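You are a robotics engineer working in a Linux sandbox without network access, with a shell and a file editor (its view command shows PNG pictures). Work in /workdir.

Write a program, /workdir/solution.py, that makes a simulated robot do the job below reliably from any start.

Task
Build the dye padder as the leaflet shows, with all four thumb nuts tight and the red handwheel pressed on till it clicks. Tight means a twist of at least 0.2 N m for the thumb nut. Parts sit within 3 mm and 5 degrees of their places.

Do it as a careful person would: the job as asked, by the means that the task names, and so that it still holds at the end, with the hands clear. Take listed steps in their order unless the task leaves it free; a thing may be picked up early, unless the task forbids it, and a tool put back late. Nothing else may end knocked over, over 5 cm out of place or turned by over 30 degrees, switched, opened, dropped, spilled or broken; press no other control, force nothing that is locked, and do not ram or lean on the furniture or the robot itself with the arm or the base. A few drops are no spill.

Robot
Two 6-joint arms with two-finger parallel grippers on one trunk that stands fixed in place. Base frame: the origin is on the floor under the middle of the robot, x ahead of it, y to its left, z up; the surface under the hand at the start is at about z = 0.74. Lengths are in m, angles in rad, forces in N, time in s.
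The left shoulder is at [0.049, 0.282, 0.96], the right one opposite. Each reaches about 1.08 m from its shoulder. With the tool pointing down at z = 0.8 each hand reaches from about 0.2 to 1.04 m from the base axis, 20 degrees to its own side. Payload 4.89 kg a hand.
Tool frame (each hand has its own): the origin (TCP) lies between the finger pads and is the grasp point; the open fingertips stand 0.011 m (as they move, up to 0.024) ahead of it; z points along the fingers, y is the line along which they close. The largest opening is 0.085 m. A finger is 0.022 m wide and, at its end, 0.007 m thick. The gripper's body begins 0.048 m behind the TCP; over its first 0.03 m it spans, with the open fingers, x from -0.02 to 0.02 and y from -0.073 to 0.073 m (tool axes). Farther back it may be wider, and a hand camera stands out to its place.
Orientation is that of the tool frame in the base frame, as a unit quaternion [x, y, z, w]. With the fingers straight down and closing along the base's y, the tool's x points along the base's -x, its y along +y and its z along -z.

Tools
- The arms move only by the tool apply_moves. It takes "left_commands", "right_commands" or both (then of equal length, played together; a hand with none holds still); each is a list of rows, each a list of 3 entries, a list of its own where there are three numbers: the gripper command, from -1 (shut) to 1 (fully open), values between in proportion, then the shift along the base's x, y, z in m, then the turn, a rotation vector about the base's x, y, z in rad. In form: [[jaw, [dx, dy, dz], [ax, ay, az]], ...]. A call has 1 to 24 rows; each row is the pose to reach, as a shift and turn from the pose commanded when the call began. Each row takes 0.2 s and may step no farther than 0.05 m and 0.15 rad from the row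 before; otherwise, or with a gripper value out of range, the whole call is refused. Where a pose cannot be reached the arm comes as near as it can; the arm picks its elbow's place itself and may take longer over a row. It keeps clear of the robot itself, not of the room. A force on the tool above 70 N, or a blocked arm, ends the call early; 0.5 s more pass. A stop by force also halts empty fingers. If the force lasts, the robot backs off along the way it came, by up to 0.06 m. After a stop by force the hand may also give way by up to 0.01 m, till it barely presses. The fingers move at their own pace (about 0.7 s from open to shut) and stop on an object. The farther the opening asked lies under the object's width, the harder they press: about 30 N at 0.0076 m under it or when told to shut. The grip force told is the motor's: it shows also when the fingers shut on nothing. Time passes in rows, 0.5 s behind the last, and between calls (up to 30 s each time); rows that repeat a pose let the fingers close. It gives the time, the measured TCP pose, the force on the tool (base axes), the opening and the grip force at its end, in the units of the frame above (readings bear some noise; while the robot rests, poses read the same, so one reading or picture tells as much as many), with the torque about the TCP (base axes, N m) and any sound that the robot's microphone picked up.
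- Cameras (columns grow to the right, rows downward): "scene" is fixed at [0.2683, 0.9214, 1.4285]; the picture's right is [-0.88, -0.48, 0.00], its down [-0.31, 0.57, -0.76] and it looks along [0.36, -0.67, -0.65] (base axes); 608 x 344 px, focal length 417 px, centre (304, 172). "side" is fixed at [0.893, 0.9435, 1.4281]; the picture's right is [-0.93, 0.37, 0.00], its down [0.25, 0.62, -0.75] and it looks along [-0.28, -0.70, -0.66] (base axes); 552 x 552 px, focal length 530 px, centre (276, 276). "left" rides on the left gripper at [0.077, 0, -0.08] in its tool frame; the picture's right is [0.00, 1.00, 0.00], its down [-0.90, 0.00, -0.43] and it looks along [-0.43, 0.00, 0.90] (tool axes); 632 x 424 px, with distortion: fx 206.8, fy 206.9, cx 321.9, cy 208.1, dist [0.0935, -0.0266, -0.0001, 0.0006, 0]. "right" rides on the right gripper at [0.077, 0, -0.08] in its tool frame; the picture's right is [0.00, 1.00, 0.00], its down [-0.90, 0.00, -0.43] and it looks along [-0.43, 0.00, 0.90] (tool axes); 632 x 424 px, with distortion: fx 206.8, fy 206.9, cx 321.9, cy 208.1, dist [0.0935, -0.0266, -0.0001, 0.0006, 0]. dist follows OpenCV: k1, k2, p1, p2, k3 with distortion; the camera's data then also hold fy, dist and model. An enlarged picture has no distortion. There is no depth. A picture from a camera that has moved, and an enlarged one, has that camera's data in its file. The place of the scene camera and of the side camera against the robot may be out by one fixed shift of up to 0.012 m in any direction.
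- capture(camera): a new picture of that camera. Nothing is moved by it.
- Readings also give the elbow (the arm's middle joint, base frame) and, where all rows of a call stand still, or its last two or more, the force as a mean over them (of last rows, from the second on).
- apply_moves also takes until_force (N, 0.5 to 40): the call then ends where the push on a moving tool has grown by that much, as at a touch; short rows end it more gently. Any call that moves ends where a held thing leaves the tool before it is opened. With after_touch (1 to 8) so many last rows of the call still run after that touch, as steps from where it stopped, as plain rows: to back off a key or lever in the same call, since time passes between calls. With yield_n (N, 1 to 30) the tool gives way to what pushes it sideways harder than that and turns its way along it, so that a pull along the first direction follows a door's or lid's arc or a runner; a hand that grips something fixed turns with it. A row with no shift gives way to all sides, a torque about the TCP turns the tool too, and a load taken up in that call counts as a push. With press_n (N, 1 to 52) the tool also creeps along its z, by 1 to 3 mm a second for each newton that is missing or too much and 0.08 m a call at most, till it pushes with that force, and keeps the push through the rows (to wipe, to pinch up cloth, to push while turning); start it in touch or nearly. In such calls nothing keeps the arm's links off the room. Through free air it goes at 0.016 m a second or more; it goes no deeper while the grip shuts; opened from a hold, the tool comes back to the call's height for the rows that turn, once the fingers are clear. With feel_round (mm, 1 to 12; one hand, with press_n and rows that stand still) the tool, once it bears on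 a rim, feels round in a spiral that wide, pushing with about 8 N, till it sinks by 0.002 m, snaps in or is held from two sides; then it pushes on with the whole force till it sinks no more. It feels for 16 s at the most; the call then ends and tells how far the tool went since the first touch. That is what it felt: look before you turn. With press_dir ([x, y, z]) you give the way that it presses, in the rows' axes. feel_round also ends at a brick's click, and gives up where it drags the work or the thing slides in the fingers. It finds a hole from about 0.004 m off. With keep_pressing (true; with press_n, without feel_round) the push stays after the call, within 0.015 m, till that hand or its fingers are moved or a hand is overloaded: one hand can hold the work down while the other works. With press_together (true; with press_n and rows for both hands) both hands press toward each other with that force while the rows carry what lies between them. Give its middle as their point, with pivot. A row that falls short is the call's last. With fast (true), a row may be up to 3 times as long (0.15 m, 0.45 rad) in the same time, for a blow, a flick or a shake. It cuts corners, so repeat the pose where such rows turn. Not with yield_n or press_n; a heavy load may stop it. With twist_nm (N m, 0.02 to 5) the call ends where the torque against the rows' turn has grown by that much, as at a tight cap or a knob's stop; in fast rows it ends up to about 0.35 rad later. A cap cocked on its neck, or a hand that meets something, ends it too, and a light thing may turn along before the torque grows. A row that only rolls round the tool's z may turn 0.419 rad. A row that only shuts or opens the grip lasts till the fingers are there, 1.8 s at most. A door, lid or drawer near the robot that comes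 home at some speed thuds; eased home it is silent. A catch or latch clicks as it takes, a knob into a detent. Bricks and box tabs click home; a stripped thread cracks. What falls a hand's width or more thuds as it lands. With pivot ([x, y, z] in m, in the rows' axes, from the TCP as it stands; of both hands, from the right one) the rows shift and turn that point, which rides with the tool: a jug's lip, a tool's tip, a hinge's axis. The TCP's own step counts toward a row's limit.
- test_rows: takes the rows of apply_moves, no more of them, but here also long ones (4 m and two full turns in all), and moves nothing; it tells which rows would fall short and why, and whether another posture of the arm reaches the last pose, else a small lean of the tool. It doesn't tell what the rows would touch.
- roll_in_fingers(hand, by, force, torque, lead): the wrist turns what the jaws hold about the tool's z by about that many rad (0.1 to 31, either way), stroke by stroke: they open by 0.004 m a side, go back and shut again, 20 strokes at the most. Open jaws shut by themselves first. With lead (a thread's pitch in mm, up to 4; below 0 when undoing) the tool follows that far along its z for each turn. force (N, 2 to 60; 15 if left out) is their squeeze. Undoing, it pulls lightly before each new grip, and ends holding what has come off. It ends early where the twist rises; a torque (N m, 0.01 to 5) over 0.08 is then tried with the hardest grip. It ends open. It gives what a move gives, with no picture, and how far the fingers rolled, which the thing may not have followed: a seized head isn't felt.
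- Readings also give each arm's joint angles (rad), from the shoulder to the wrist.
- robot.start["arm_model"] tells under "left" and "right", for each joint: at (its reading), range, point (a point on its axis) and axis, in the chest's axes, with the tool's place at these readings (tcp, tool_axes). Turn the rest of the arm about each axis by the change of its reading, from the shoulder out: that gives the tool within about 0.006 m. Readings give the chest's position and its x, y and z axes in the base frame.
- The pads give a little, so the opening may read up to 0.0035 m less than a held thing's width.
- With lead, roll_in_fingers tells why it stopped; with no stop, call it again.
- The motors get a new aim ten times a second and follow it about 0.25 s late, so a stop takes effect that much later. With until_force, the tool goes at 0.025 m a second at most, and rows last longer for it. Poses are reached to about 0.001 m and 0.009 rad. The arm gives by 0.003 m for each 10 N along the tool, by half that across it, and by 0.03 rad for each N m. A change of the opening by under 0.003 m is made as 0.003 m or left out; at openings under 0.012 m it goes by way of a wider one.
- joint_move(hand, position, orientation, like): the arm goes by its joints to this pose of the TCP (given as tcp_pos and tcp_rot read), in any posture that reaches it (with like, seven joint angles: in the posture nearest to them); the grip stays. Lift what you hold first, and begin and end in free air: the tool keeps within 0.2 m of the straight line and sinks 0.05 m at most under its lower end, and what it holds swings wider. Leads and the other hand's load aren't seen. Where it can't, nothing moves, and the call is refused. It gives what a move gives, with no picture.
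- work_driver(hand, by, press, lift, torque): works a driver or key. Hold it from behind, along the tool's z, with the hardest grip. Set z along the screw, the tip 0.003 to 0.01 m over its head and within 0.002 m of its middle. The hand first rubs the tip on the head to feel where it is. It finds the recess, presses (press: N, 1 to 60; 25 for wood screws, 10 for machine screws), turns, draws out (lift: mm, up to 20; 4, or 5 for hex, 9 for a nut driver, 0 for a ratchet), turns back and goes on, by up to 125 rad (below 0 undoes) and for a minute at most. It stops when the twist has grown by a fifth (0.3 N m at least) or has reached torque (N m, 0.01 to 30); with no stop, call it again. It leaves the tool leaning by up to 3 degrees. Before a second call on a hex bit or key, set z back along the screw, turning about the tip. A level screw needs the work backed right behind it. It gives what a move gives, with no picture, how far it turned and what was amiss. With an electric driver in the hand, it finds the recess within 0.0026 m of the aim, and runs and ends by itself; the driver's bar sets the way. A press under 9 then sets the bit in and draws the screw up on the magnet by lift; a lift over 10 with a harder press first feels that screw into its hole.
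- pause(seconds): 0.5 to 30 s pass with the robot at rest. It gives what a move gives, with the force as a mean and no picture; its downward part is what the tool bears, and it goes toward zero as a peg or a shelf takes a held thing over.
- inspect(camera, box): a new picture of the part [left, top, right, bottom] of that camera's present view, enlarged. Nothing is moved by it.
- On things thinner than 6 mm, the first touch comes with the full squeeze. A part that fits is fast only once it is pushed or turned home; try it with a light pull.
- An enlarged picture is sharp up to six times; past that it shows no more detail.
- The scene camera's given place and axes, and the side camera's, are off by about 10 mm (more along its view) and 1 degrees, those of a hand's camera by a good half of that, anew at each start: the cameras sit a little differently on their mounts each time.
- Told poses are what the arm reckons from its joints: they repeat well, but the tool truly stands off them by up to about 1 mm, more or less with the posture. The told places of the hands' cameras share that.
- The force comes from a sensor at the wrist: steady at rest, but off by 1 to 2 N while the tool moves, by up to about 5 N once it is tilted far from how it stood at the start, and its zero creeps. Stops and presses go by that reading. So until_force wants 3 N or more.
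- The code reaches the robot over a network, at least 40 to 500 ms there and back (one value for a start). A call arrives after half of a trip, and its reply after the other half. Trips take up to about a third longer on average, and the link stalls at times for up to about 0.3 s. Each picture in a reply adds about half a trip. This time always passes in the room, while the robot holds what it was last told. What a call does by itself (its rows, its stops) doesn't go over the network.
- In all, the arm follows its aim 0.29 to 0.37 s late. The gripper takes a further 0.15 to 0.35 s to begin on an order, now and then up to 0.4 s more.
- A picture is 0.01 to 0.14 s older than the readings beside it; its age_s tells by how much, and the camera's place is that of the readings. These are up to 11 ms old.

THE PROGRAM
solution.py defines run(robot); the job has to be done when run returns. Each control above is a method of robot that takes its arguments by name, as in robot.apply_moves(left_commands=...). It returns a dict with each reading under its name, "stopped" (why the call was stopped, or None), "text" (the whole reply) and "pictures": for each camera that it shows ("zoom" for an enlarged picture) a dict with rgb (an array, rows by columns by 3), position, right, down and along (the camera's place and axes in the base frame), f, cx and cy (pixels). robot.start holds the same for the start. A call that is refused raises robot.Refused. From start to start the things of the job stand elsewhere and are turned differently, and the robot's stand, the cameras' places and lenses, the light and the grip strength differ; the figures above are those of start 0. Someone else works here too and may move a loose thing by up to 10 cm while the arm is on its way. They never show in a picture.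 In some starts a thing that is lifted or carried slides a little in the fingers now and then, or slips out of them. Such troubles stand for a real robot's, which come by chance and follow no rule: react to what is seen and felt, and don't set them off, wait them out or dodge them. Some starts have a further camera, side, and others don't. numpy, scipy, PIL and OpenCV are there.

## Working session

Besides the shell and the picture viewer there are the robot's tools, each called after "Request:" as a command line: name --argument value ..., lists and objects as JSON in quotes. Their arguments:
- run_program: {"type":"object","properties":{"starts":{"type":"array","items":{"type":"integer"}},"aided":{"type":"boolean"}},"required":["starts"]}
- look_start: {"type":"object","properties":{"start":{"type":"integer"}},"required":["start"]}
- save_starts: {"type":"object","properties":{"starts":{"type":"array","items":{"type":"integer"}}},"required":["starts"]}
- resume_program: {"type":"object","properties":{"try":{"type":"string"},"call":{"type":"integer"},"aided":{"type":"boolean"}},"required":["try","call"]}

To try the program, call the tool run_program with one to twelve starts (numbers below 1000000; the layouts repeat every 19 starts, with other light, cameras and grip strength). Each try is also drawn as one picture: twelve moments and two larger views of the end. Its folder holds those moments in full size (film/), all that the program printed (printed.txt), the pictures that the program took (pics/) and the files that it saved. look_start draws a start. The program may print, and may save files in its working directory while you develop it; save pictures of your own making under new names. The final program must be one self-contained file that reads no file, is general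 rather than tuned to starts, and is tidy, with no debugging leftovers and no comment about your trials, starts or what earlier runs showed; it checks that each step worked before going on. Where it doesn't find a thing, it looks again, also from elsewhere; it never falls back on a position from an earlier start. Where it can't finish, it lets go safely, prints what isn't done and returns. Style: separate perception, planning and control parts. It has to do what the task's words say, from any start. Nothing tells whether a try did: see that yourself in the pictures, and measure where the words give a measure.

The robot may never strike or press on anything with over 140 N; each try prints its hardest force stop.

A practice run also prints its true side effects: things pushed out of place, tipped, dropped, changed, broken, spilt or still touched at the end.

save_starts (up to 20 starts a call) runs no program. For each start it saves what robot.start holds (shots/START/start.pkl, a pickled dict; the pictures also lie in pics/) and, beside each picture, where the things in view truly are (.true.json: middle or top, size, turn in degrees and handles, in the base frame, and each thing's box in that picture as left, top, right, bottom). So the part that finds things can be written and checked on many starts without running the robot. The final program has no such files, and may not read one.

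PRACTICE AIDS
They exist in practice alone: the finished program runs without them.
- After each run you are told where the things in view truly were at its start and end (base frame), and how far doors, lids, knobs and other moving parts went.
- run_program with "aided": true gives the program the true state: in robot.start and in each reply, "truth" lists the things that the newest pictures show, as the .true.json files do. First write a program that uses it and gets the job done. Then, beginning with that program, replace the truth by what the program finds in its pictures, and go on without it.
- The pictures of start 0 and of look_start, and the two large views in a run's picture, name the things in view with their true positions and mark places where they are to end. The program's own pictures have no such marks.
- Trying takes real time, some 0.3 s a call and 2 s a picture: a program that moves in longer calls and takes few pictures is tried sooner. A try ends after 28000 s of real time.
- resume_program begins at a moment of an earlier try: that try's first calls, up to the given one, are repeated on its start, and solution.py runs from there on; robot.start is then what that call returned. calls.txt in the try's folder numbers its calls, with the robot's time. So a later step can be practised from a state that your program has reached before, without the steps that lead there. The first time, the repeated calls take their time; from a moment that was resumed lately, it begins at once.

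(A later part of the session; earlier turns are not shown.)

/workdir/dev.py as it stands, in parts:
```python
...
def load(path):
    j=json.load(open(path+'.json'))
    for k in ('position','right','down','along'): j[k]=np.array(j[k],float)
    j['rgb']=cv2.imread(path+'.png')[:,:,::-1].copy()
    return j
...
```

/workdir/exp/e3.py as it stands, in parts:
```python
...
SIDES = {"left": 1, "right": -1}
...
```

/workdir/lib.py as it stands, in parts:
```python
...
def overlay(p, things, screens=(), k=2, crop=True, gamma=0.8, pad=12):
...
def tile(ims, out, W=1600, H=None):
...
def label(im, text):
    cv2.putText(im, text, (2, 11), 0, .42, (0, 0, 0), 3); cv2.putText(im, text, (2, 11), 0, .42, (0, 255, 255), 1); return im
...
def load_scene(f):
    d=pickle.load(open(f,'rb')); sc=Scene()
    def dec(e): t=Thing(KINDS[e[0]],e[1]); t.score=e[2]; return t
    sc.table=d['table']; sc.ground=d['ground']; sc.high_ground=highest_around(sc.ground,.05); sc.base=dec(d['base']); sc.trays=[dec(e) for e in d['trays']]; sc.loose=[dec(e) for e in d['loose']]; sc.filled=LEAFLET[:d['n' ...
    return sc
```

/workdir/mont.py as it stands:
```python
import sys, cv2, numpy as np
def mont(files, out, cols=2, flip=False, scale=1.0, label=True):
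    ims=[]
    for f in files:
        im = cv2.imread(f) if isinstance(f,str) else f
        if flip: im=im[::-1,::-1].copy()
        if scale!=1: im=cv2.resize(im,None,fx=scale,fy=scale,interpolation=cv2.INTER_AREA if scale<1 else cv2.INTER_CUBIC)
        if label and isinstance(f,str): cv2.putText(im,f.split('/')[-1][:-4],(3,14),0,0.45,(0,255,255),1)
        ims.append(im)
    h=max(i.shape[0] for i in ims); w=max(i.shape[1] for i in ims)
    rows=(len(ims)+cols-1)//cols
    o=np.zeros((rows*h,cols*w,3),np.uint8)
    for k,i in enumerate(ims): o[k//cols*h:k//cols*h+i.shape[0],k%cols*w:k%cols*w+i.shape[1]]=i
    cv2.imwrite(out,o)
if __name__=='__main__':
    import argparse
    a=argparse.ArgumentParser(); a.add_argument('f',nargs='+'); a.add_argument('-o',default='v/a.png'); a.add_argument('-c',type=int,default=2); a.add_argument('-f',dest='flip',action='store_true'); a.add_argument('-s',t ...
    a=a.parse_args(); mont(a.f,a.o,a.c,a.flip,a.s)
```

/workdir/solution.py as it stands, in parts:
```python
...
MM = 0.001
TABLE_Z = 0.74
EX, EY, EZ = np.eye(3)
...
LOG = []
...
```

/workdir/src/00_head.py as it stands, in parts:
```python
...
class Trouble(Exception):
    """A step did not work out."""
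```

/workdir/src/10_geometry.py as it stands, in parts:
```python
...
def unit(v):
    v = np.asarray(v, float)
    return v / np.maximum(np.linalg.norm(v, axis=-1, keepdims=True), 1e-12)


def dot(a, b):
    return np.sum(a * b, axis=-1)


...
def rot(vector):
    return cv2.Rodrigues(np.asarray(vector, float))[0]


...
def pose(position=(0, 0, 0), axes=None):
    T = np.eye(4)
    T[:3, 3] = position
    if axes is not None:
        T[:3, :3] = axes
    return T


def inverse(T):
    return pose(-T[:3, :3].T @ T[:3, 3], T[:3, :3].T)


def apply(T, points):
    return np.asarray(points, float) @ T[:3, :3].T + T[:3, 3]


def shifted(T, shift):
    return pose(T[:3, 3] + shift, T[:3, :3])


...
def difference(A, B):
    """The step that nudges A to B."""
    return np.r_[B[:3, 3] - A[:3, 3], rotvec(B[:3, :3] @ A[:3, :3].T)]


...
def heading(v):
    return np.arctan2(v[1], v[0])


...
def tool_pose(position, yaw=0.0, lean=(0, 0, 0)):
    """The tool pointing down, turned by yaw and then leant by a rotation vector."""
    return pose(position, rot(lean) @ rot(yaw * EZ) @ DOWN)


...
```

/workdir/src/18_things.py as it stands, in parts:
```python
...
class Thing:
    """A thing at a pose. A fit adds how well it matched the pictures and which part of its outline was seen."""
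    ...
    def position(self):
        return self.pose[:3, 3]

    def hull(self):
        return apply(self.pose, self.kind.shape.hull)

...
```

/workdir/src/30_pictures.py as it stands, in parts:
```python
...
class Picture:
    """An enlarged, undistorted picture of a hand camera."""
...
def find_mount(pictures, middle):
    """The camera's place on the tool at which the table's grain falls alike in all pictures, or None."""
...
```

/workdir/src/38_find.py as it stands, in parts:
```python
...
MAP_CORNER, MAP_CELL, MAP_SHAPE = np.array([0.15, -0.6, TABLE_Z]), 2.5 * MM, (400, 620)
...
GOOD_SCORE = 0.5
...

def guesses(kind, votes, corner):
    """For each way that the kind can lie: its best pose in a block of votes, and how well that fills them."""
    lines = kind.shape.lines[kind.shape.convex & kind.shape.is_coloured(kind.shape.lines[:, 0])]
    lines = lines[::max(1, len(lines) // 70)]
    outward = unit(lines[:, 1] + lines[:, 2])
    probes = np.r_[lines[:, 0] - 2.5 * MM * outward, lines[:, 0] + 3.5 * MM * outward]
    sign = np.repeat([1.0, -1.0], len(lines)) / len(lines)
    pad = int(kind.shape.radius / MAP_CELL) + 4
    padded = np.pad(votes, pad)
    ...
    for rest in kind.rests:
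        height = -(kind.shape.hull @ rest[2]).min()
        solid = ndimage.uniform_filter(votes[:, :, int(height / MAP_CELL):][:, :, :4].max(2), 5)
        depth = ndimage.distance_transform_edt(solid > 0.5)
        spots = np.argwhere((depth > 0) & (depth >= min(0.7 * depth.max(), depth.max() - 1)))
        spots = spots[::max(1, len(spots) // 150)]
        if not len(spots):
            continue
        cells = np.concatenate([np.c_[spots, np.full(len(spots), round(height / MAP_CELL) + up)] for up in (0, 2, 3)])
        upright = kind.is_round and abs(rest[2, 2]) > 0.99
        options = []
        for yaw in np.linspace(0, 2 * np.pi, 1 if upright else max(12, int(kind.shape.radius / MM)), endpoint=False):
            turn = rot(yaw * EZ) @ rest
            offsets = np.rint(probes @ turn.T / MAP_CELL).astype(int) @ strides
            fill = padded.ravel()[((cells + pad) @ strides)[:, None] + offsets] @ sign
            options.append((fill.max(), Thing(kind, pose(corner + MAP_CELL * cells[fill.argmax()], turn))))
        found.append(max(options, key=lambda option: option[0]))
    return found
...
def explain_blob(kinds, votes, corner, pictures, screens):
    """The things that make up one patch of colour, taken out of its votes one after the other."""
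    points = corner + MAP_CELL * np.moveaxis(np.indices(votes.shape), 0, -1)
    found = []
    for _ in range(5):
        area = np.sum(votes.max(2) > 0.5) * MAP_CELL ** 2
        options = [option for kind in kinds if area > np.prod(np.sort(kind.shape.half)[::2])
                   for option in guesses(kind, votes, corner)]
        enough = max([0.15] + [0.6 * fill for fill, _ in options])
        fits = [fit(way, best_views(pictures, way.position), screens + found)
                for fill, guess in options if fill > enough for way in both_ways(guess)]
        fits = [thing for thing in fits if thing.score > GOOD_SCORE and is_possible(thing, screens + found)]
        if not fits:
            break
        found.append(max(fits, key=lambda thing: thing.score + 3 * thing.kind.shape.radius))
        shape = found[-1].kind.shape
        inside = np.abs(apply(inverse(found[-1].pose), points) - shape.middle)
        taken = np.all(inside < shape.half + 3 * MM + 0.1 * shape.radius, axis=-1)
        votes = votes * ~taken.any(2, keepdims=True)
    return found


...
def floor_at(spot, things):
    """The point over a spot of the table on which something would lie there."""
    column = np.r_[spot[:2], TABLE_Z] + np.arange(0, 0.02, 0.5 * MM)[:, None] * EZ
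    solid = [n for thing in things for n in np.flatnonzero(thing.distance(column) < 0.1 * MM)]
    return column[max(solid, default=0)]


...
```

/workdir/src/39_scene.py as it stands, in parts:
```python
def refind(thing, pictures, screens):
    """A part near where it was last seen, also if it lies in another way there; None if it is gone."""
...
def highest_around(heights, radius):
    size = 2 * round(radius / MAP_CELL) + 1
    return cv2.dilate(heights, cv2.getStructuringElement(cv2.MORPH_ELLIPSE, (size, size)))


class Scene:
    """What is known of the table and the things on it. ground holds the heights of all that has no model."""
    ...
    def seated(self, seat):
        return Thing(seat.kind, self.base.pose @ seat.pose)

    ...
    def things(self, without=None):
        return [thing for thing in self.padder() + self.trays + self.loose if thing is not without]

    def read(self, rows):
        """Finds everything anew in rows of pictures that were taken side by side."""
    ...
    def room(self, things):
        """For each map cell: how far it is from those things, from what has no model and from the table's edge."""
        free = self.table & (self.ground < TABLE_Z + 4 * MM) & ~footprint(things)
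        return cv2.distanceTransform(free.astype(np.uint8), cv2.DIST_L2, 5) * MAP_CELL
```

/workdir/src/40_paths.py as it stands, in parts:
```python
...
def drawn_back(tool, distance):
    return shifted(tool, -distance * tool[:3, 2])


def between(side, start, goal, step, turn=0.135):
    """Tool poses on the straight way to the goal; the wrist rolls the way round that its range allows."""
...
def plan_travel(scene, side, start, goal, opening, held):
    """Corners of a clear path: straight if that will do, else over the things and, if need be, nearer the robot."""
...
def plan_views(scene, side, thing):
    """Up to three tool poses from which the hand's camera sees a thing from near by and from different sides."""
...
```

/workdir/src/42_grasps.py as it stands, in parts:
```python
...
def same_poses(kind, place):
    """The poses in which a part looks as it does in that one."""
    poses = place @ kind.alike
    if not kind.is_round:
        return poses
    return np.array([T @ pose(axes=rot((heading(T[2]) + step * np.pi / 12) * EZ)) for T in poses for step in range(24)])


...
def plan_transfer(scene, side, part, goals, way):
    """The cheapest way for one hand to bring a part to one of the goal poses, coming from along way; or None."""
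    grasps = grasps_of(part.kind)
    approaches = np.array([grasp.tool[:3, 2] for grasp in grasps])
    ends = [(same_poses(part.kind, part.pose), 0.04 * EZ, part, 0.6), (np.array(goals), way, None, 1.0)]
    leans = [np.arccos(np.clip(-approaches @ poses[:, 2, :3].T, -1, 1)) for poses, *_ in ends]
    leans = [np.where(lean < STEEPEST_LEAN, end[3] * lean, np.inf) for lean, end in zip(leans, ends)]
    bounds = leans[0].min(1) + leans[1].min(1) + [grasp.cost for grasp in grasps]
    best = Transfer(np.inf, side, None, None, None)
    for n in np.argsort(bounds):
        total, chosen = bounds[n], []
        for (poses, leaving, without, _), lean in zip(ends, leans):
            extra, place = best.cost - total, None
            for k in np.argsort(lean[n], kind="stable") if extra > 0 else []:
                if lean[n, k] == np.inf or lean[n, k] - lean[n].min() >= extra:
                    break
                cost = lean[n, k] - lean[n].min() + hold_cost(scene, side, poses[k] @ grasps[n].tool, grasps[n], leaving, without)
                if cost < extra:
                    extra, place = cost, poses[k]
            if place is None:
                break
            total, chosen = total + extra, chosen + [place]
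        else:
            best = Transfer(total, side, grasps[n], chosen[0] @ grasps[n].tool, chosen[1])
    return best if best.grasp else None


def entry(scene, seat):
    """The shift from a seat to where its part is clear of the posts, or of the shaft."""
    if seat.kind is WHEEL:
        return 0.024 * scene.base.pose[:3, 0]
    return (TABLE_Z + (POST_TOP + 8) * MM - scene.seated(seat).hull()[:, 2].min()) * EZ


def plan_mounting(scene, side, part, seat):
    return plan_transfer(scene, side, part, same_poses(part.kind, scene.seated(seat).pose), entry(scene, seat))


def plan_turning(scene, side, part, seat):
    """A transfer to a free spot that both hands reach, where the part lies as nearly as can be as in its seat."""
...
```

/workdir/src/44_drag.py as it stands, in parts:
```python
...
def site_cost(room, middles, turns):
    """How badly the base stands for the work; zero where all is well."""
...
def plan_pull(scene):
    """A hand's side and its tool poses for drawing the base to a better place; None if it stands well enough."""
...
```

```bash
cd /workdir; python - <<'E'
def sub(f,a,b,c=1):
    s=open(f).read(); assert s.count(a)>=1,(f,a); open(f,'w').write(s.replace(a,b) if c==0 else s.replace(a,b,c))
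sub('src/38_find.py','def guesses(kind, votes, corner):','def guesses(kind, votes, corner, screens):')
sub('src/38_find.py','''        cells = np.concatenate([np.c_[spots, np.full(len(spots), round(height / MAP_CELL) + up)] for up in (0, 2, 3)])
''','''        floor = floor_at(corner + MAP_CELL * np.r_[spots.mean(0), 0], screens)[2] - TABLE_Z
        cells = np.c_[spots, np.full(len(spots), round((floor + height) / MAP_CELL))]
''')
sub('src/38_find.py','guesses(kind, votes, corner)]','guesses(kind, votes, corner, screens)]')
E
cat > src/50_hand.py <<'E'


# ---------------------------------------------------------------------------------------------
# Control: one hand
# ---------------------------------------------------------------------------------------------

ROWS_PER_CALL = 24


class Hand:
    """An arm with its gripper and camera. tool is where it stands; held is a thing with its pose in the tool's frame."""

    def __init__(self, robot, name):
        self.robot, self.name, self.side = robot, name, SIDES[name]
        self.lens = robot.start["pictures"][name]
        self.mount, self.white = CAMERA_MOUNT, np.ones(3)
        self.jaw, self.held, self.bias = 1.0, None, np.zeros(3)
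        self.note(robot.start)
        self.tool = self.reading

    def note(self, reply):
        self.reading = pose(reply[self.name + "_tcp_pos"] + self.bias,
                            Rotation.from_quat(reply[self.name + "_tcp_rot"]).as_matrix())
        self.opening = float(np.clip(reply[self.name + "_gripper_width"], 0, FULL_OPENING))
        self.force = np.array(reply[self.name + "_ft_force"])
        return reply

    def carried(self):
        return Thing(self.held.kind, self.tool @ self.held.pose)

    def follow(self, tools, **options):
        """Moves through tool poses. Tells whether a touch stopped the tool on the way."""
        for first in range(0, len(tools), ROWS_PER_CALL):
            part = tools[first:first + ROWS_PER_CALL]
            rows = [[self.jaw, step[:3].tolist(), step[3:].tolist()] for step in (difference(self.tool, T) for T in part)]
            reply = self.note(self.robot.apply_moves(**{self.name + "_commands": rows}, **options))
            off = difference(self.reading, part[-1])
            astray = np.linalg.norm(off[:3]) > 8 * MM or np.linalg.norm(off[3:]) > 0.1
            self.tool = self.reading if reply["stopped"] or astray else part[-1]
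            if self.held and self.jaw < 0 and self.opening < 1.5 * MM or "left the tool" in (reply["stopped"] or ""):
                name, self.held = self.held.kind.name if self.held else "thing", None
                raise Trouble(f"the {name} slipped out of the fingers")
            if reply["stopped"] and options:
                return True
            if reply["stopped"] or astray:
                raise Trouble(f"the {self.name} arm was held up: {reply['stopped'] or 'it fell short'}")
        return False

    def move(self, *corners, step=0.045):
        tools = [self.tool]
        for corner in corners:
            tools += between(self.side, tools[-1], corner, step) + [corner]
        self.follow(tools[1:])

    def feel(self, goal, step, force=5.0):
        """Moves straight towards the goal in steps of that length. Tells whether it touched something."""
        return self.follow(between(self.side, self.tool, goal, step), until_force=force)

    def set_jaws(self, opening):
        self.jaw = float(np.clip(2 * opening / FULL_OPENING - 1, -1, 1))
        self.follow([self.tool])

    def release(self, opening):
        self.held = None
        self.set_jaws(opening)

    def inspect(self, box):
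        data = self.robot.inspect(camera=self.name, box=[int(edge) for edge in box])["pictures"]["zoom"]
        picture = Picture(data, self.mount, self.white, self.opening)
        self.bias += 0.3 * (picture.tool[:3, 3] - self.reading[:3, 3])
        self.tool = self.reading = picture.tool
        return picture

    def look(self, points, margin):
        """A picture that is enlarged to just show the points and that much around them."""
        seen = apply(inverse(self.tool @ self.mount), points)
        depth = np.maximum(seen[:, 2:], 0.03)
        flat = np.concatenate([(seen[:, :2] + way * margin) / depth for way in (-1, 1)])
        square, (first, second, *_) = np.minimum(dot(flat, flat), 2.5)[:, None], self.lens["dist"]
        pixels = flat * (1 + first * square + second * square ** 2) * self.lens["f"] + [self.lens["cx"], self.lens["cy"]]
        size = np.array(self.lens["rgb"].shape[1::-1])
        low, high = np.clip([pixels.min(0), pixels.max(0)], 0, size)
        half = size / 2 * max(((high - low) / size).max(), 1 / 6)
        middle = np.clip((low + high) / 2, half, size - half)
        return self.inspect(np.r_[middle - half, middle + half])
E
cat > src/60_job.py <<'E'


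# ---------------------------------------------------------------------------------------------
# The job
# ---------------------------------------------------------------------------------------------

# Views of the bare table for finding a camera's mount: offset of the spot looked at, yaw, distance, slant.
MOUNT_VIEWS = [((0, 0.06), 0, 0.32, 0.43), ((0, -0.06), 0, 0.32, 0.43), ((0.03, 0), 0, 0.29, 0), ((0, 0.05), 1.2, 0.3, 0),
               ((0, -0.03), 1.5, 0.27, 0.7), ((0, 0), 0, 0.3, 0.85), ((0, 0.04), -1.4, 0.27, 0.5), ((0, -0.05), -1.4, 0.3, 0)]
SURVEY_ROWS = [(0.37, 0.0), (0.56, 0.0), (0.68, 0.3)]
SURVEY_SPANS = {1: np.linspace(0.8, 0.2, 7), -1: np.linspace(-0.4, 0.1, 6)}
IN_HAND = np.array([0.01, 0.001, 0.01, 0.03, 0.5, 0.03])


class Builder:
    """Looks at the table and builds the padder, step by step as the leaflet shows."""

    def __init__(self, robot):
        self.robot, self.scene = robot, Scene()
        self.hands = {side: Hand(robot, name) for name, side in SIDES.items()}

    # Moving about

    def travel(self, hand, goal):
        hand.move(*plan_travel(self.scene, hand.side, hand.tool, goal, hand.opening, hand.held))

    def park(self, hand):
        rest = tool_pose((0.32, 0.62 * hand.side, 1.08), 0.5 * hand.side)
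        if np.linalg.norm(difference(hand.tool, rest)) > 0.02:
            self.travel(hand, rest)

    def use(self, side):
        """The hand on that side, with the other one out of its way."""
        self.park(self.hands[-side])
        return self.hands[side]

    # Looking

    def calibrate(self, hand):
        middle, pictures = np.array([0.44, 0.08 + 0.3 * hand.side, TABLE_Z]), []
        for (ahead, aside), yaw, distance, slant in MOUNT_VIEWS:
            tool = tool_pose((0, 0, 0), hand.side * yaw) @ pose(axes=rot(slant * EY))
            camera = tool @ CAMERA_MOUNT
            hand.move(shifted(tool, middle + [ahead, hand.side * aside, 0] - distance * camera[:3, 2] - camera[:3, 3]))
            pictures.append(hand.inspect((166, 50, 476, 258)))
        hand.white = np.median([np.median(picture.rgb, axis=(0, 1)) for picture in pictures], axis=0)
        hand.mount = find_mount(pictures, middle)
        if hand.mount is None:
            raise Trouble(f"the {hand.name} camera's place can't be told from its pictures")

    def survey(self):
        rows = []
        for side, span in SURVEY_SPANS.items():
            hand = self.use(side)
            hand.release(FULL_OPENING)
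            for number, (x, lean) in enumerate(SURVEY_ROWS):
                tool, pictures = tool_pose((0, 0, 0), 0, -lean * EY), []
                for y in span[::-1] if number % 2 else span:
                    self.travel(hand, shifted(tool, [x, y, 1.14] - apply(tool, CAMERA_MOUNT[:3, 3])))
                    pictures.append(hand.inspect((148, 0, 496, 232)))
                rows.append(pictures)
        self.scene.read(rows)

    def look_closely(self, hand, thing):
        hand.release(FULL_OPENING)
        pictures = []
        for tool in plan_views(self.scene, hand.side, thing):
            self.travel(hand, tool)
            pictures.append(hand.look(thing.hull(), 0.012))
        return pictures

    def locate(self, hand, part):
        """Brings a loose part's pose up to date."""
        found = refind(part, self.look_closely(hand, part), self.scene.things(part))
        if not found:
            self.scene.loose.remove(part)
            raise Trouble(f"the {part.kind.name} is no longer where it was seen")
        part.pose, part.score = found.pose, found.score

    def locate_base(self, pictures, screens=(), reaches=(6, 3, 1.5)):
        found = fit(self.scene.base, pictures, self.scene.things() + list(screens), reaches, FLAT)
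        if found.score < GOOD_SCORE:
            raise Trouble("the base is no longer where it was seen")
        self.scene.base.pose = found.pose

    def locate_held(self, hand):
        picture = hand.look(hand.carried().hull(), 0.008)
        found = fit(hand.carried(), [picture], (), (4, 2, 1), IN_HAND, hand.tool[:3, :3])
        if found.score < 0.8 * GOOD_SCORE:
            raise Trouble(f"the {found.kind.name} does not sit in the fingers as it should")
        hand.held.pose = inverse(hand.tool) @ found.pose
        return picture

    # Handling

    def draw_base(self):
        """Draws the base by a post to where both hands reach all of it."""
        for _ in range(5):
            pull = plan_pull(self.scene)
            if not pull:
                return
            hand = self.use(pull[0])
            self.locate_base(self.look_closely(hand, self.scene.base))
            side, tools = plan_pull(self.scene) or pull
            hand = self.use(side)
            hand.set_jaws(0.024)
            self.travel(hand, drawn_back(tools[0], 0.07))
            if hand.feel(tools[0], 4 * MM):
                hand.move(drawn_back(hand.tool, 0.05))
                raise Trouble("the fingers met something on their way to a post")
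            hand.set_jaws(0)
            grip = inverse(self.scene.base.pose) @ tools[0]
            try:
                hand.follow(tools[1:])
            finally:
                self.scene.base.pose = tools[np.argmin([np.linalg.norm(difference(T, hand.tool)) for T in tools])] @ inverse(grip)
                hand.set_jaws(0.024)
                hand.move(drawn_back(hand.tool, 0.07))
            self.locate_base(self.look_closely(hand, self.scene.base), reaches=(16, 10, 6, 3, 1.5))

    def pick(self, hand, part, transfer):
        grasp = transfer.grasp
        hand.set_jaws(grasp.opening)
        self.travel(hand, drawn_back(transfer.pick, 0.04))
        if hand.feel(transfer.pick, 3 * MM):
            hand.move(drawn_back(transfer.pick, 0.04))
            raise Trouble(f"the fingers met something on their way to the {part.kind.name}")
        hand.set_jaws(0)
        if abs(hand.opening - grasp.width + MM) > 3 * MM:
            hand.set_jaws(grasp.opening)
            hand.move(drawn_back(transfer.pick, 0.04))
            raise Trouble(f"the fingers did not close on the {part.kind.name}")
        self.scene.loose.remove(part)
        hand.held = Thing(part.kind, inverse(grasp.tool))
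        hand.move(shifted(hand.tool, 0.04 * EZ), step=0.01)

    def let_go(self, hand, grasp):
        hand.release(grasp.opening)
        hand.move(drawn_back(hand.tool, 0.04), step=0.015)

    def set_down(self, hand, transfer):
        self.locate_held(hand)
        self.travel(hand, shifted(transfer.goal, 0.04 * EZ) @ inverse(hand.held.pose))
        self.locate_held(hand)
        tool = transfer.goal @ inverse(hand.held.pose)
        hand.move(shifted(tool, 0.04 * EZ), shifted(tool, 0.01 * EZ), step=0.015)
        hand.feel(shifted(tool, -MM * EZ), MM, 4)
        part = Thing(hand.held.kind, transfer.goal)
        self.let_go(hand, transfer.grasp)
        self.scene.loose.append(part)
        return part

    def align(self, hand, goal, way):
        """Holds the part at the start of its way in; goal is in the base's frame. Returns the tool's pose at the end."""
        screens = [hand.carried()]
        pictures = [hand.look(self.scene.base.hull(), 0.012), self.locate_held(hand)]
        self.locate_base(pictures, screens)
        tool = self.scene.base.pose @ goal @ inverse(hand.held.pose)
        hand.move(shifted(tool, way), step=0.01)
        return tool

    def insert(self, hand, seat, transfer):
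        goal, way = inverse(self.scene.base.pose) @ transfer.goal, entry(self.scene, seat)
        self.locate_held(hand)
        self.travel(hand, shifted(transfer.goal, way + 0.008 * unit(way)) @ inverse(hand.held.pose))
        tool = self.align(hand, goal, way)
        length = np.linalg.norm(way)
        for left, step in ((length - 0.014, MM), (0.01, 4 * MM), (-2 * MM, MM)):
            if left < (hand.tool - tool)[:3, 3] @ unit(way) and hand.feel(shifted(tool, left * unit(way)), step):
                break
        left = (hand.tool - tool)[:3, 3] @ unit(way)
        print(f"{seat.kind.name}: left {left / MM:.1f} force {hand.force}")
        return left

    def fetch(self, seat):
        """Picks up a part for the seat in a grasp that suits it, after laying it otherwise if need be."""
        parts = [part for part in self.scene.loose if part.kind is seat.kind]
        if not parts:
            raise Trouble(f"no {seat.kind.name} is to be seen")
        part = max(parts, key=lambda part: part.score)
        for _ in range(4):
            side = min(SIDES.values(), key=lambda side: Arm(side, tool_pose(part.position)).span)
            hand = self.use(side)
            self.locate(hand, part)
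            transfer = plan_mounting(self.scene, side, part, seat)
            if transfer:
                self.pick(hand, part, transfer)
                return hand, transfer
            transfer = plan_turning(self.scene, side, part, seat)
            if not transfer:
                break
            self.pick(hand, part, transfer)
            part = self.set_down(hand, transfer)
        raise Trouble(f"the {seat.kind.name} can't be gripped")

    def mount(self, seat):
        hand, transfer = self.fetch(seat)
        if self.insert(hand, seat, transfer) > 2 * MM:
            raise Trouble(f"the {seat.kind.name} does not go home")
        self.let_go(hand, transfer.grasp)
        self.scene.filled.append(seat)
        self.look_closely(hand, self.scene.seated(seat))

    def prepare(self):
        for side in SIDES.values():
            self.calibrate(self.use(side))
        self.survey()
        self.draw_base()
E
cat > t14.py <<'E'
from lib import *
for s in map(int,sys.argv[1:]):
    sc=load_scene(f'v/scene{s}.pkl'); t0=time.time(); o=f'{s} base {sc.base.position[:2]} '
    for _ in range(4):
        p=plan_pull(sc)
        if not p: break
        grip=inverse(sc.base.pose)@p[1][0]; sc.base.pose=p[1][-1]@inverse(grip); o+=f'-{p[0]}-> {sc.base.position[:2]} {np.degrees(heading(sc.base.pose[:3,0])):.0f} '
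    b=sc.base.pose; print(o,'cost %.2f'%site_cost(sc.room(sc.things(sc.base)),np.array(b[:2,3]@[1,1j]),np.array(b[:2,0]@[1,1j])),'%.1fs'%(time.time()-t0)); o=''
    for seat in LEAFLET:
        P=[p for p in sc.loose if p.kind is seat.kind]; t0=time.time()
        if P:
            part=P[0]
            for _ in range(3):
                side=min((1,-1),key=lambda side:Arm(side,tool_pose(part.position)).span); nv=len(plan_views(sc,side,part))
                tr=plan_mounting(sc,side,part,seat); tag='M'
                if not tr: tr=plan_turning(sc,side,part,seat); tag='T'
                if not tr: o+=f' {seat.kind.name}:NONE'; break
                L=lambda T:np.degrees(np.arccos(-T[2,2]))
                o+=f' {seat.kind.name[:3]}:{tag}{side:+d}/{L(tr.pick):.0f}/{L(tr.goal@tr.grasp.tool):.0f}/w{tr.grasp.width*1000:.0f}/c{tr.cost:.1f}'+('' if nv==3 else f'/v{nv}')
                if tag=='M': break
                part.pose=tr.goal
            sc.loose.remove(part)
        if time.time()-t0>2: o+='(%.0fs)'%(time.time()-t0)
        sc.filled=sc.filled+[seat]
    print(o,flush=True)
E
(python t13.py 009 10 11 12 13 14 > v/o1.txt 2>&1 &  python t13.py 009 15 16 17 18 > v/o2.txt 2>&1; wait); cat v/o1.txt v/o2.txt; timeout 400 python t14.py 10 13
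```

```text
10 11s 2 
11 11s 2 MISSING bottom block; OFF dip bar [ 2.  5. -1.]; OFF bottom block [ -86. -139.   -1.]
12 11s 2 
13 12s 2 OFF dip bar [ 2.  4. -1.]
14 9s 2 MISSING trough; MISSING spring buffer; OFF spring buffer [104.  70.   8.]
15 11s 2 OFF spring buffer [1. 1. 6.]
16 11s 2 MISSING orange roller
17 11s 2 OFF dip bar [ 2.  2. -1.]; OFF thumb nut [ 2. -0. -4.]
18 12s 2 OFF spring buffer [0. 0. 5.]
10 base [0.63 0.25] -1-> [0.47 0.24] 153  cost 0.00 0.1s
 tro:M+1/1/0/w3/c0.8 dip:M+1/0/0/w12/c1.1 bot:M-1/0/0/w20/c0.8 bot:M+1/58/30/w80/c2.9 bla:M+1/0/0/w40/c0.5 dou:M-1/10/0/w20/c0.7 dou:M-1/0/0/w20/c0.6 ora:M+1/0/0/w40/c0.4 cap:M-1/10/0/w80/c0.9 cap:M-1/10/0/w80/c1.1 spr:M-1/2/0/w18/c0.9 spr:M-1/1/0/w18/c0.7(2s) spr:M+1/1/0/w18/c0.7 spr:M+1/46/45/w18/c2.6(3s) thu:M-1/3/0/w26/c0.9 thu:M-1/2/0/w26/c1.0 thu:M+1/3/0/w26/c1.1 thu:M+1/14/0/w26/c1.1 han:M-1/51/0/w55/c1.1
13 base [0.57 0.31] -1-> [0.42 0.2 ] 29  cost 0.10 0.1s
 tro:M+1/1/0/w3/c0.6 dip:M+1/0/0/w12/c1.1 bot:M+1/0/0/w20/c0.8 bot:M+1/0/0/w20/c0.8 bla:M+1/1/0/w40/c0.6 dou:M-1/0/0/w20/c0.6 dou:M+1/0/0/w20/c0.6 ora:M+1/0/0/w40/c0.5 cap:T-1/0/0/w18/c0.7 cap:M-1/60/30/w80/c2.1 cap:M-1/0/0/w80/c0.7 spr:M+1/1/0/w18/c0.7(2s) spr:M-1/1/0/w18/c0.7(2s) spr:M-1/1/0/w18/c0.7(3s) spr:M+1/45/45/w18/c2.7(3s) thu:M-1/3/0/w26/c0.9 thu:M-1/5/0/w26/c0.9 thu:M+1/2/0/w26/c0.8 thu:M+1/5/0/w26/c0.9 han:T-1/60/30/w55/c1.6 han:M-1/0/0/w55/c0.7(6s)/workdir/src/42_grasps.py:90: RuntimeWarning: invalid value encountered in scalar subtract
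  extra, place = best.cost - total, None
```

```bash
cd /workdir; sed -i 's/        total, chosen = bounds\[n\], \[\]/        if bounds[n] >= best.cost:\n            break\n        total, chosen = bounds[n], []/; s/ if extra > 0 else \[\]:/:/' src/42_grasps.py
cat > exp/devtail.py <<'E'


# ---- development hooks ----
import pickle, time, traceback, os
np.set_printoptions(precision=1, suppress=True, linewidth=200)
KINDS = {k.name: k for k in PARTS + [BASE, TRAY, PEG_TRAY, SADDLE_TRAY]}
enc = lambda t: t and (t.kind.name, t.pose.copy(), t.score)
def dec(e):
    if not e: return None
    t = Thing(KINDS[e[0]], e[1]); t.score = e[2]; return t
class Counted:
    def __init__(s, robot): s.r, s.n, s.start, s.Refused, s.last = robot, 0, robot.start, robot.Refused, robot.start
    def __getattr__(s, name):
        f = getattr(s.r, name)
        def g(**k):
            s.n += 1; s.last = f(**k); TRACE.write(f"{s.n} {name} {[x for x in k if 'commands' not in x]} t={s.last.get('t')} {s.last.get('stopped')}\n"); return s.last
        return g
TRACE = open('trace.txt', 'w', buffering=1); LOG = []; B = None
def state(b):
    sc = b.scene
    return dict(base=enc(sc.base), trays=[enc(t) for t in sc.trays], loose=[enc(t) for t in sc.loose], n=len(sc.filled))
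def checkpoint(b, name=''):
    d = state(b); sc = b.scene
    d.update(table=sc.table, ground=sc.ground.astype(np.float32), calls=b.robot.n, hands={s: dict({k: v for k, v in vars(h).items() if k not in ('robot', 'held')}, held=enc(h.held)) for s, h in b.hands.items()})
    pickle.dump(d, open(f'ck{b.robot.n}.pkl', 'wb')); TRACE.write(f'CHECKPOINT {b.robot.n} {name} filled {len(sc.filled)}\n')
def restore(robot, f):
    d = pickle.load(open(f, 'rb')); b = Builder.__new__(Builder); b.robot = robot; robot.n = d['calls']; sc = b.scene = Scene()
    sc.table = d['table']; sc.ground = d['ground']; sc.high_ground = highest_around(sc.ground, .05); sc.base = dec(d['base']); sc.trays = [dec(e) for e in d['trays']]; sc.loose = [dec(e) for e in d['loose']]; sc.filled = LEAFLET[:d['n']]
    b.hands = {}
    for s, v in d['hands'].items():
        h = b.hands[s] = Hand.__new__(Hand); vars(h).update(v); h.robot = robot; h.held = dec(v['held'])
    return b
_inspect = Hand.inspect
def inspect(self, box):
    import sys
    p = _inspect(self, box); fr = sys._getframe(1); tags = []
    while fr: tags.append(fr.f_code.co_name); fr = fr.f_back
    d = dict(self.robot.last['pictures']['zoom']); d['rgb'] = cv2.imencode('.png', d['rgb'])[1]
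    pickle.dump(dict(d, hand=self.name, width=self.opening, tags=tags, call=self.robot.n, mount=self.mount, white=self.white, held=enc(self.held), scene=state(B)), PICS); PICS.flush()
    return p
Hand.inspect = inspect; PICS = open('pics.pkl', 'wb')
_fit = fit
def fit(thing, pictures, *a, **k):
    import sys
    r = _fit(thing, pictures, *a, **k); who = sys._getframe(1).f_code.co_name
    if who.startswith(('locate', 'check')): TRACE.write(f'  {who} {r.kind.name} {r.score:.2f} seen {r.seen:.2f} moved {difference(thing.pose, r.pose) * 1000}\n')
    return r
def run(robot):
    global B
    robot = Counted(robot); t0 = time.time()
    B = restore(robot, RESUME) if RESUME else Builder(robot)
    try: main(B)
    except Exception as e: print('FAILED at call', robot.n, repr(e)); TRACE.write(traceback.format_exc()); checkpoint(B, 'failed')
    print('calls', robot.n, 'real %.0f' % (time.time() - t0))
E
cat > build.py <<'E'
import glob, sys
s=''.join(open(f).read() for f in sorted(glob.glob('/workdir/src/[0-9]*.py')))
if len(sys.argv)>1:
    s+=open('/workdir/exp/devtail.py').read()+'RESUME = %r\n'%(('/workdir/runs/%s/ck%s.pkl'%(sys.argv[2],sys.argv[3])) if len(sys.argv)>2 else None)+open('/workdir/exp/%s.py'%sys.argv[1]).read()
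open('/workdir/solution.py','w').write(s); compile(s,'solution.py','exec')
E
cat > exp/m1.py <<'E'
def main(b):
    if not RESUME:
        b.prepare(); checkpoint(b, 'prepared')
    while len(b.scene.filled) < 14:
        b.mount(LEAFLET[len(b.scene.filled)]); checkpoint(b)
E
python build.py m1
```

```text
(no output)
```

Request:
run_program --starts '[0]'

```text
start 0: the program ran to its end; ended at 357 s after 220 calls; force stops 0; side effects: padder saddle1 is still touched; picture: runs/011_start0/film.png
truly, at the start (base frame, m): padder base middle [0.585, 0.237, 0.81], turned 58.0 degrees; dye trough middle [0.829, 0.609, 0.759], turned 177.0 degrees; dip bar middle [0.746, 0.461, 0.754], turned 90.0 degrees; bottom bearing block middle [0.791, 0.095, 0.75], turned -91.0 degrees; bottom bearing block middle [0.666, -0.198, 0.766], turned -144.0 degrees; double bearing block middle [0.755, -0.04, 0.768], turned -113.0 degrees; double bearing block middle [0.768, -0.089, 0.768], turned -90.0 degrees; cap bearing block middle [0.768, -0.139, 0.757], turned -90.0 degrees; cap bearing block middle [0.768, -0.189, 0.757], turned -90.0 degrees; black roller middle [0.638, 0.54, 0.77], turned -180.0 degrees; orange roller middle [0.571, 0.55, 0.77], turned -180.0 degrees; spring buffer middle [0.723, 0.061, 0.758], turned 73.0 degrees; spring buffer middle [0.558, 0.06, 0.758], turned 127.0 degrees; spring buffer middle [0.627, 0.049, 0.758], turned -85.0 degrees; spring buffer middle [0.78, 0.009, 0.758], turned -158.0 degrees; thumb nut middle [0.552, -0.036, 0.755], turned 74.0 degrees
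truly, at the end (base frame, m): padder base middle [0.43, 0.195, 0.81], turned 2.0 degrees; dye trough middle [0.43, 0.189, 0.764], turned 2.0 degrees; dip bar middle [0.431, 0.159, 0.768], turned 92.0 degrees; bottom bearing block middle [0.791, 0.095, 0.75], turned -91.0 degrees; bottom bearing block middle [0.344, 0.208, 0.88], turned 2.0 degrees; double bearing block middle [0.755, -0.04, 0.768], turned -113.0 degrees; double bearing block middle [0.768, -0.089, 0.768], turned -90.0 degrees; cap bearing block middle [0.768, -0.139, 0.757], turned -90.0 degrees; cap bearing block middle [0.768, -0.189, 0.757], turned -90.0 degrees; black roller middle [0.638, 0.54, 0.77], turned -180.0 degrees; orange roller middle [0.571, 0.55, 0.77], turned -180.0 degrees; spring buffer middle [0.723, 0.061, 0.758], turned 73.0 degrees; spring buffer middle [0.558, 0.06, 0.758], turned 127.0 degrees; spring buffer middle [0.627, 0.049, 0.758], turned -85.0 degrees; spring buffer middle [0.78, 0.009, 0.758], turned -158.0 degrees; thumb nut middle [0.552, -0.036, 0.755], turned 74.0 degrees
trough: left -2.0 force [ 0.3 -1.2  0.6]
dip bar: left 1.5 force [ 0.2 -0.7  0.7]
bottom block: left 110.0 force [ 0.4  0.2 -0.4]
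FAILED at call 220 Trouble('the bottom block does not go home')
calls 220 real 564
```

```bash
cd /workdir; grep -v -E "apply_moves \[\] .* None|inspect" runs/011_start0/trace.txt | head -60; tail -22 runs/011_start0/calls.txt | cut -c1-200
```

```text
  locate_base base 0.78 seen 0.66 moved [-0.1  0.3 -0.2  0.  -0.2 -3. ]
127 apply_moves ['until_force'] t=180.1 None
  locate_base base 0.84 seen 0.88 moved [ 17.1  -4.1   0.4  -0.8   0.1 -74.8]
CHECKPOINT 138 prepared filled 0
148 apply_moves ['until_force'] t=220.3 None
  locate_held trough 0.86 seen 0.63 moved [ -0.2  -0.5  -2.  -18.7   3.7  -1. ]
  locate_held trough 0.82 seen 0.62 moved [ 0.   0.2 -1.4 19.1  1.   0.1]
  locate_base base 0.73 seen 0.09 moved [ 0.1  0.1 -0.1  0.4 -0.2  2.5]
157 apply_moves ['until_force'] t=238.0 None
158 apply_moves ['until_force'] t=243.7 None
159 apply_moves ['until_force'] t=245.6 None
160 apply_moves ['until_force'] t=249.1 None
CHECKPOINT 169  filled 1
179 apply_moves ['until_force'] t=279.1 None
  locate_held dip bar 0.84 seen 0.69 moved [ 0.7  0.2  0.  -0.  -3.4  0.2]
  locate_held dip bar 0.90 seen 0.69 moved [ 0.8  0.   0.8 -0.8 19.2 -1. ]
  locate_base base 0.86 seen 0.31 moved [-0.1 -0.3 -0.   0.1  0.2 -1.2]
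187 apply_moves ['until_force'] t=293.2 None
188 apply_moves ['until_force'] t=298.9 None
189 apply_moves ['until_force'] t=300.3 None
190 apply_moves ['until_force'] t=303.6 stopped in row 13 (left hand): the force on the tool changed by as much as was asked; the commanded pose now lies on the row's line, as far along as the tool got
CHECKPOINT 199  filled 2
210 apply_moves ['until_force'] t=338.0 None
  locate_held bottom block 0.89 seen 0.81 moved [ 0.  -0.4 -0.6 -5.1 25.5  1.6]
  locate_held bottom block 0.89 seen 0.80 moved [ 0.1 -0.2 -0.2 17.3 -5.3 -1.3]
  locate_base base 0.81 seen 0.32 moved [ 0.3 -0.3 -0.8 -0.4  0.1  2.4]
219 apply_moves ['until_force'] t=355.2 None
220 apply_moves ['until_force'] t=357.0 stopped in row 5 (right hand): the force on the tool changed by as much as was asked; the commanded pose now lies on the row's line, as far along as the tool got
Traceback (most recent call last):
  File "solution.py", line 1582, in run
    try: main(B)
         ~~~~^^^
  File "solution.py", line 1590, in main
    b.mount(LEAFLET[len(b.scene.filled)]); checkpoint(b)
    ~~~~~~~^^^^^^^^^^^^^^^^^^^^^^^^^^^^^^
  File "solution.py", line 1521, in mount
    raise Trouble(f"the {seat.kind.name} does not go home")
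<run_path>.Trouble: the bottom block does not go home
CHECKPOINT 220 failed filled 2
199 314.4 s inspect
200 318.4 s apply_moves
201 319.5 s apply_moves
202 323.9 s apply_moves
203 324.1 s inspect
204 325.8 s apply_moves
205 326.0 s inspect
206 327.8 s apply_moves
207 327.9 s inspect
208 331.4 s apply_moves
209 334.3 s apply_moves
210 338.0 s apply_moves
211 339.7 s apply_moves
212 341.8 s apply_moves
213 342.0 s inspect
214 347.8 s apply_moves
215 349.3 s apply_moves
216 349.5 s inspect
217 349.9 s inspect
218 351.3 s apply_moves
219 355.2 s apply_moves
220 357.0 s apply_moves
```

View /workdir/runs/011_start0/film.png

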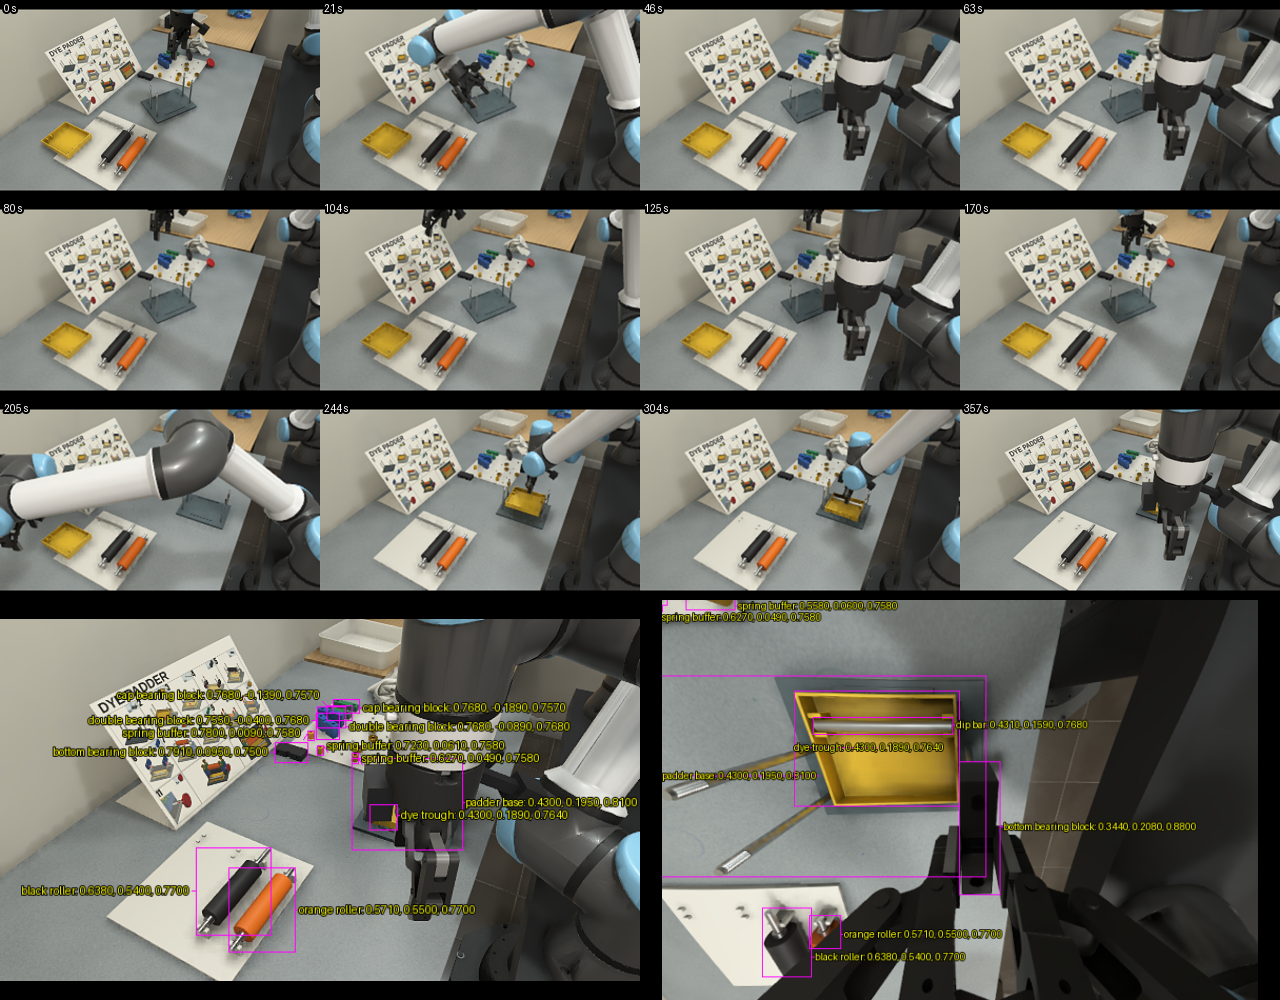

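```bash
cd /workdir; cat >> lib.py <<'E'
def dec(e):
    if not e: return None
    t=Thing(KINDS[e[0]],e[1]); t.score=e[2]; return t
def runpics(run, want=None):
    f=open(f'/workdir/runs/{run}/pics.pkl','rb'); out=[]
    while True:
        try: d=pickle.load(f)
        except Exception: return out
        if want and not want(d): continue
        d['rgb']=cv2.imdecode(d['rgb'],1); p=Picture(d,d['mount'],d['white'],d['width'])
        p.tags,p.hand,p.call,p.held=d['tags'],d['hand'],d['call'],dec(d['held']); sc=p.scene=Scene(); s=d['scene']
        sc.base=dec(s['base']); sc.trays=[dec(e) for e in s['trays']]; sc.loose=[dec(e) for e in s['loose']]; sc.filled=LEAFLET[:s['n']]
        p.carried=p.held and Thing(p.held.kind,p.tool@p.held.pose); out.append(p)
E
cat > t15.py <<'E'
from lib import *
P=runpics('011_start0',lambda d:d['held'] is not None); ims=[]
for p in P:
    if 'locate_held' in p.tags:
        t=fit(p.carried,[p],(),(4,2,1),IN_HAND,p.tool[:3,:3]); print(p.call,t.kind.name,difference(p.held.pose,inverse(p.tool)@t.pose)*1000)
        if p.call>200 or p.call<152 or 180<p.call<183: ims.append(label(overlay(p,[t],k=1.2,crop=False,gamma=.6),str(p.call)))
tile(ims,'v/a.png',1540)
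E
python t15.py
```

```text
151 trough [ -0.01   0.46   2.06 -18.75  -2.63   2.65]
155 trough [ -0.01   0.22   1.4  -19.08   0.23  -0.11]
182 dip bar [-0.67  0.21 -0.03  0.   -3.43 -0.22]
185 dip bar [-0.82  0.01 -0.79  0.02 19.22  0.98]
213 bottom block [-0.36 -0.21  0.61 23.62 10.91 -1.63]
217 bottom block [  0.2   -0.06   0.17   5.92 -17.12   0.84]
```

View /workdir/v/a.png

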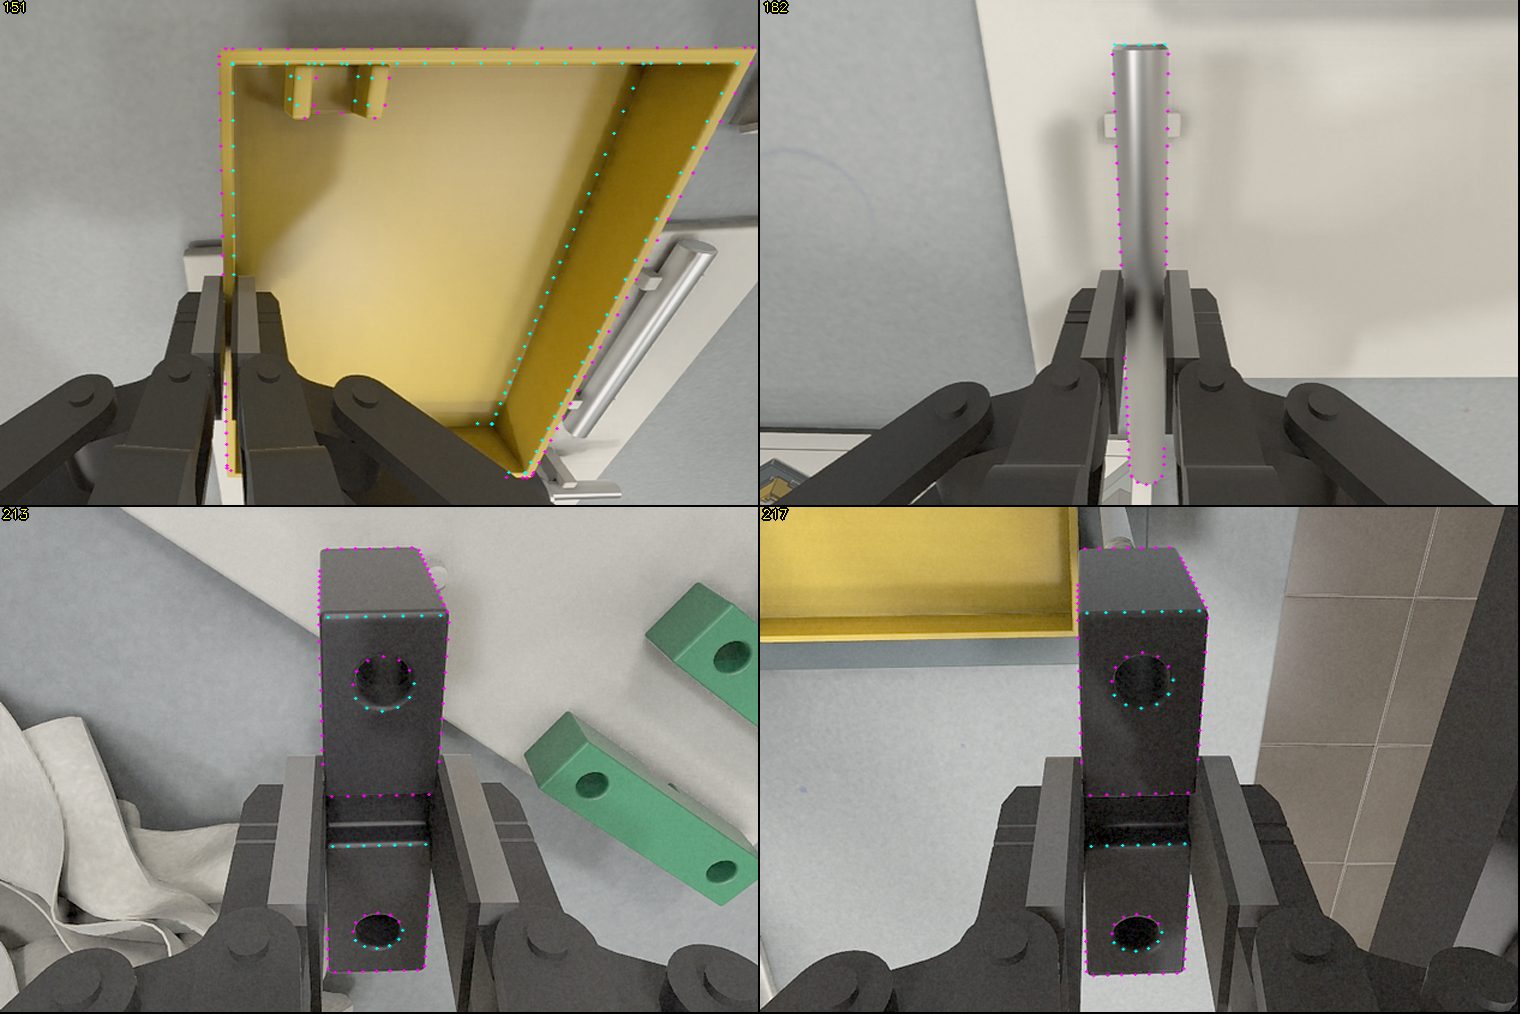

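```bash
cd /workdir; python - <<'E'
s=open('exp/devtail.py').read()
s=s.replace('''s.n += 1; s.last = f(**k); TRACE.write(f"{s.n} {name} {[x for x in k if 'commands' not in x]} t={s.last.get('t')} {s.last.get('stopped')}\\n"); return s.last''',
'''s.n += 1; t0 = time.time(); s.last = r = f(**k); h = k.get('hand') or k.get('camera') or ('left' if 'left_commands' in k else 'right')
            TRACE.write(f"{s.n} {name} {h} {len(k.get(h + '_commands', []))} {[x for x in k if 'commands' not in x and x not in ('box', 'camera')]} t={r.get('t')} real {time.time() - t0:.1f} F{r.get(h + '_ft_force')} M{r.get(h + '_moment')} w{r.get(h + '_gripper_width')} {(r.get('stopped') or '')[:70]}\\n"); return r''')
open('exp/devtail.py','w').write(s)
E
cat > exp/m2.py <<'E'
def main(b):
    h = b.hands[-1]; seat = LEAFLET[2]; goal = b.scene.seated(seat).pose
    def show(tag):
        r = b.robot.last; print(tag, 'z %.1f' % ((h.carried().position[2] - goal[2, 3]) * 1000), r['right_ft_force'], r['right_moment'], r['right_gripper_width'], r['right_grasp_force'])
    h.note(b.robot.pause(seconds=1)); show('rest')
    for k in range(8):
        old = h.held.pose.copy(); b.locate_held(h); print('   held', difference(old, h.held.pose) * 1000, 'off', difference(min(same_poses(seat.kind, goal), key=lambda T: np.linalg.norm(difference(T, h.carried().pose)[3:])), h.carried().pose) * 1000)
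        left = h.carried().position[2] - goal[2, 3]
        st = h.feel(shifted(h.tool, -min(0.02, left + .002) * EZ), 2 * MM, 8); show(st)
        if left < 0.018: break
E
python build.py m2 011_start0 220
```

```text
(no output)
```

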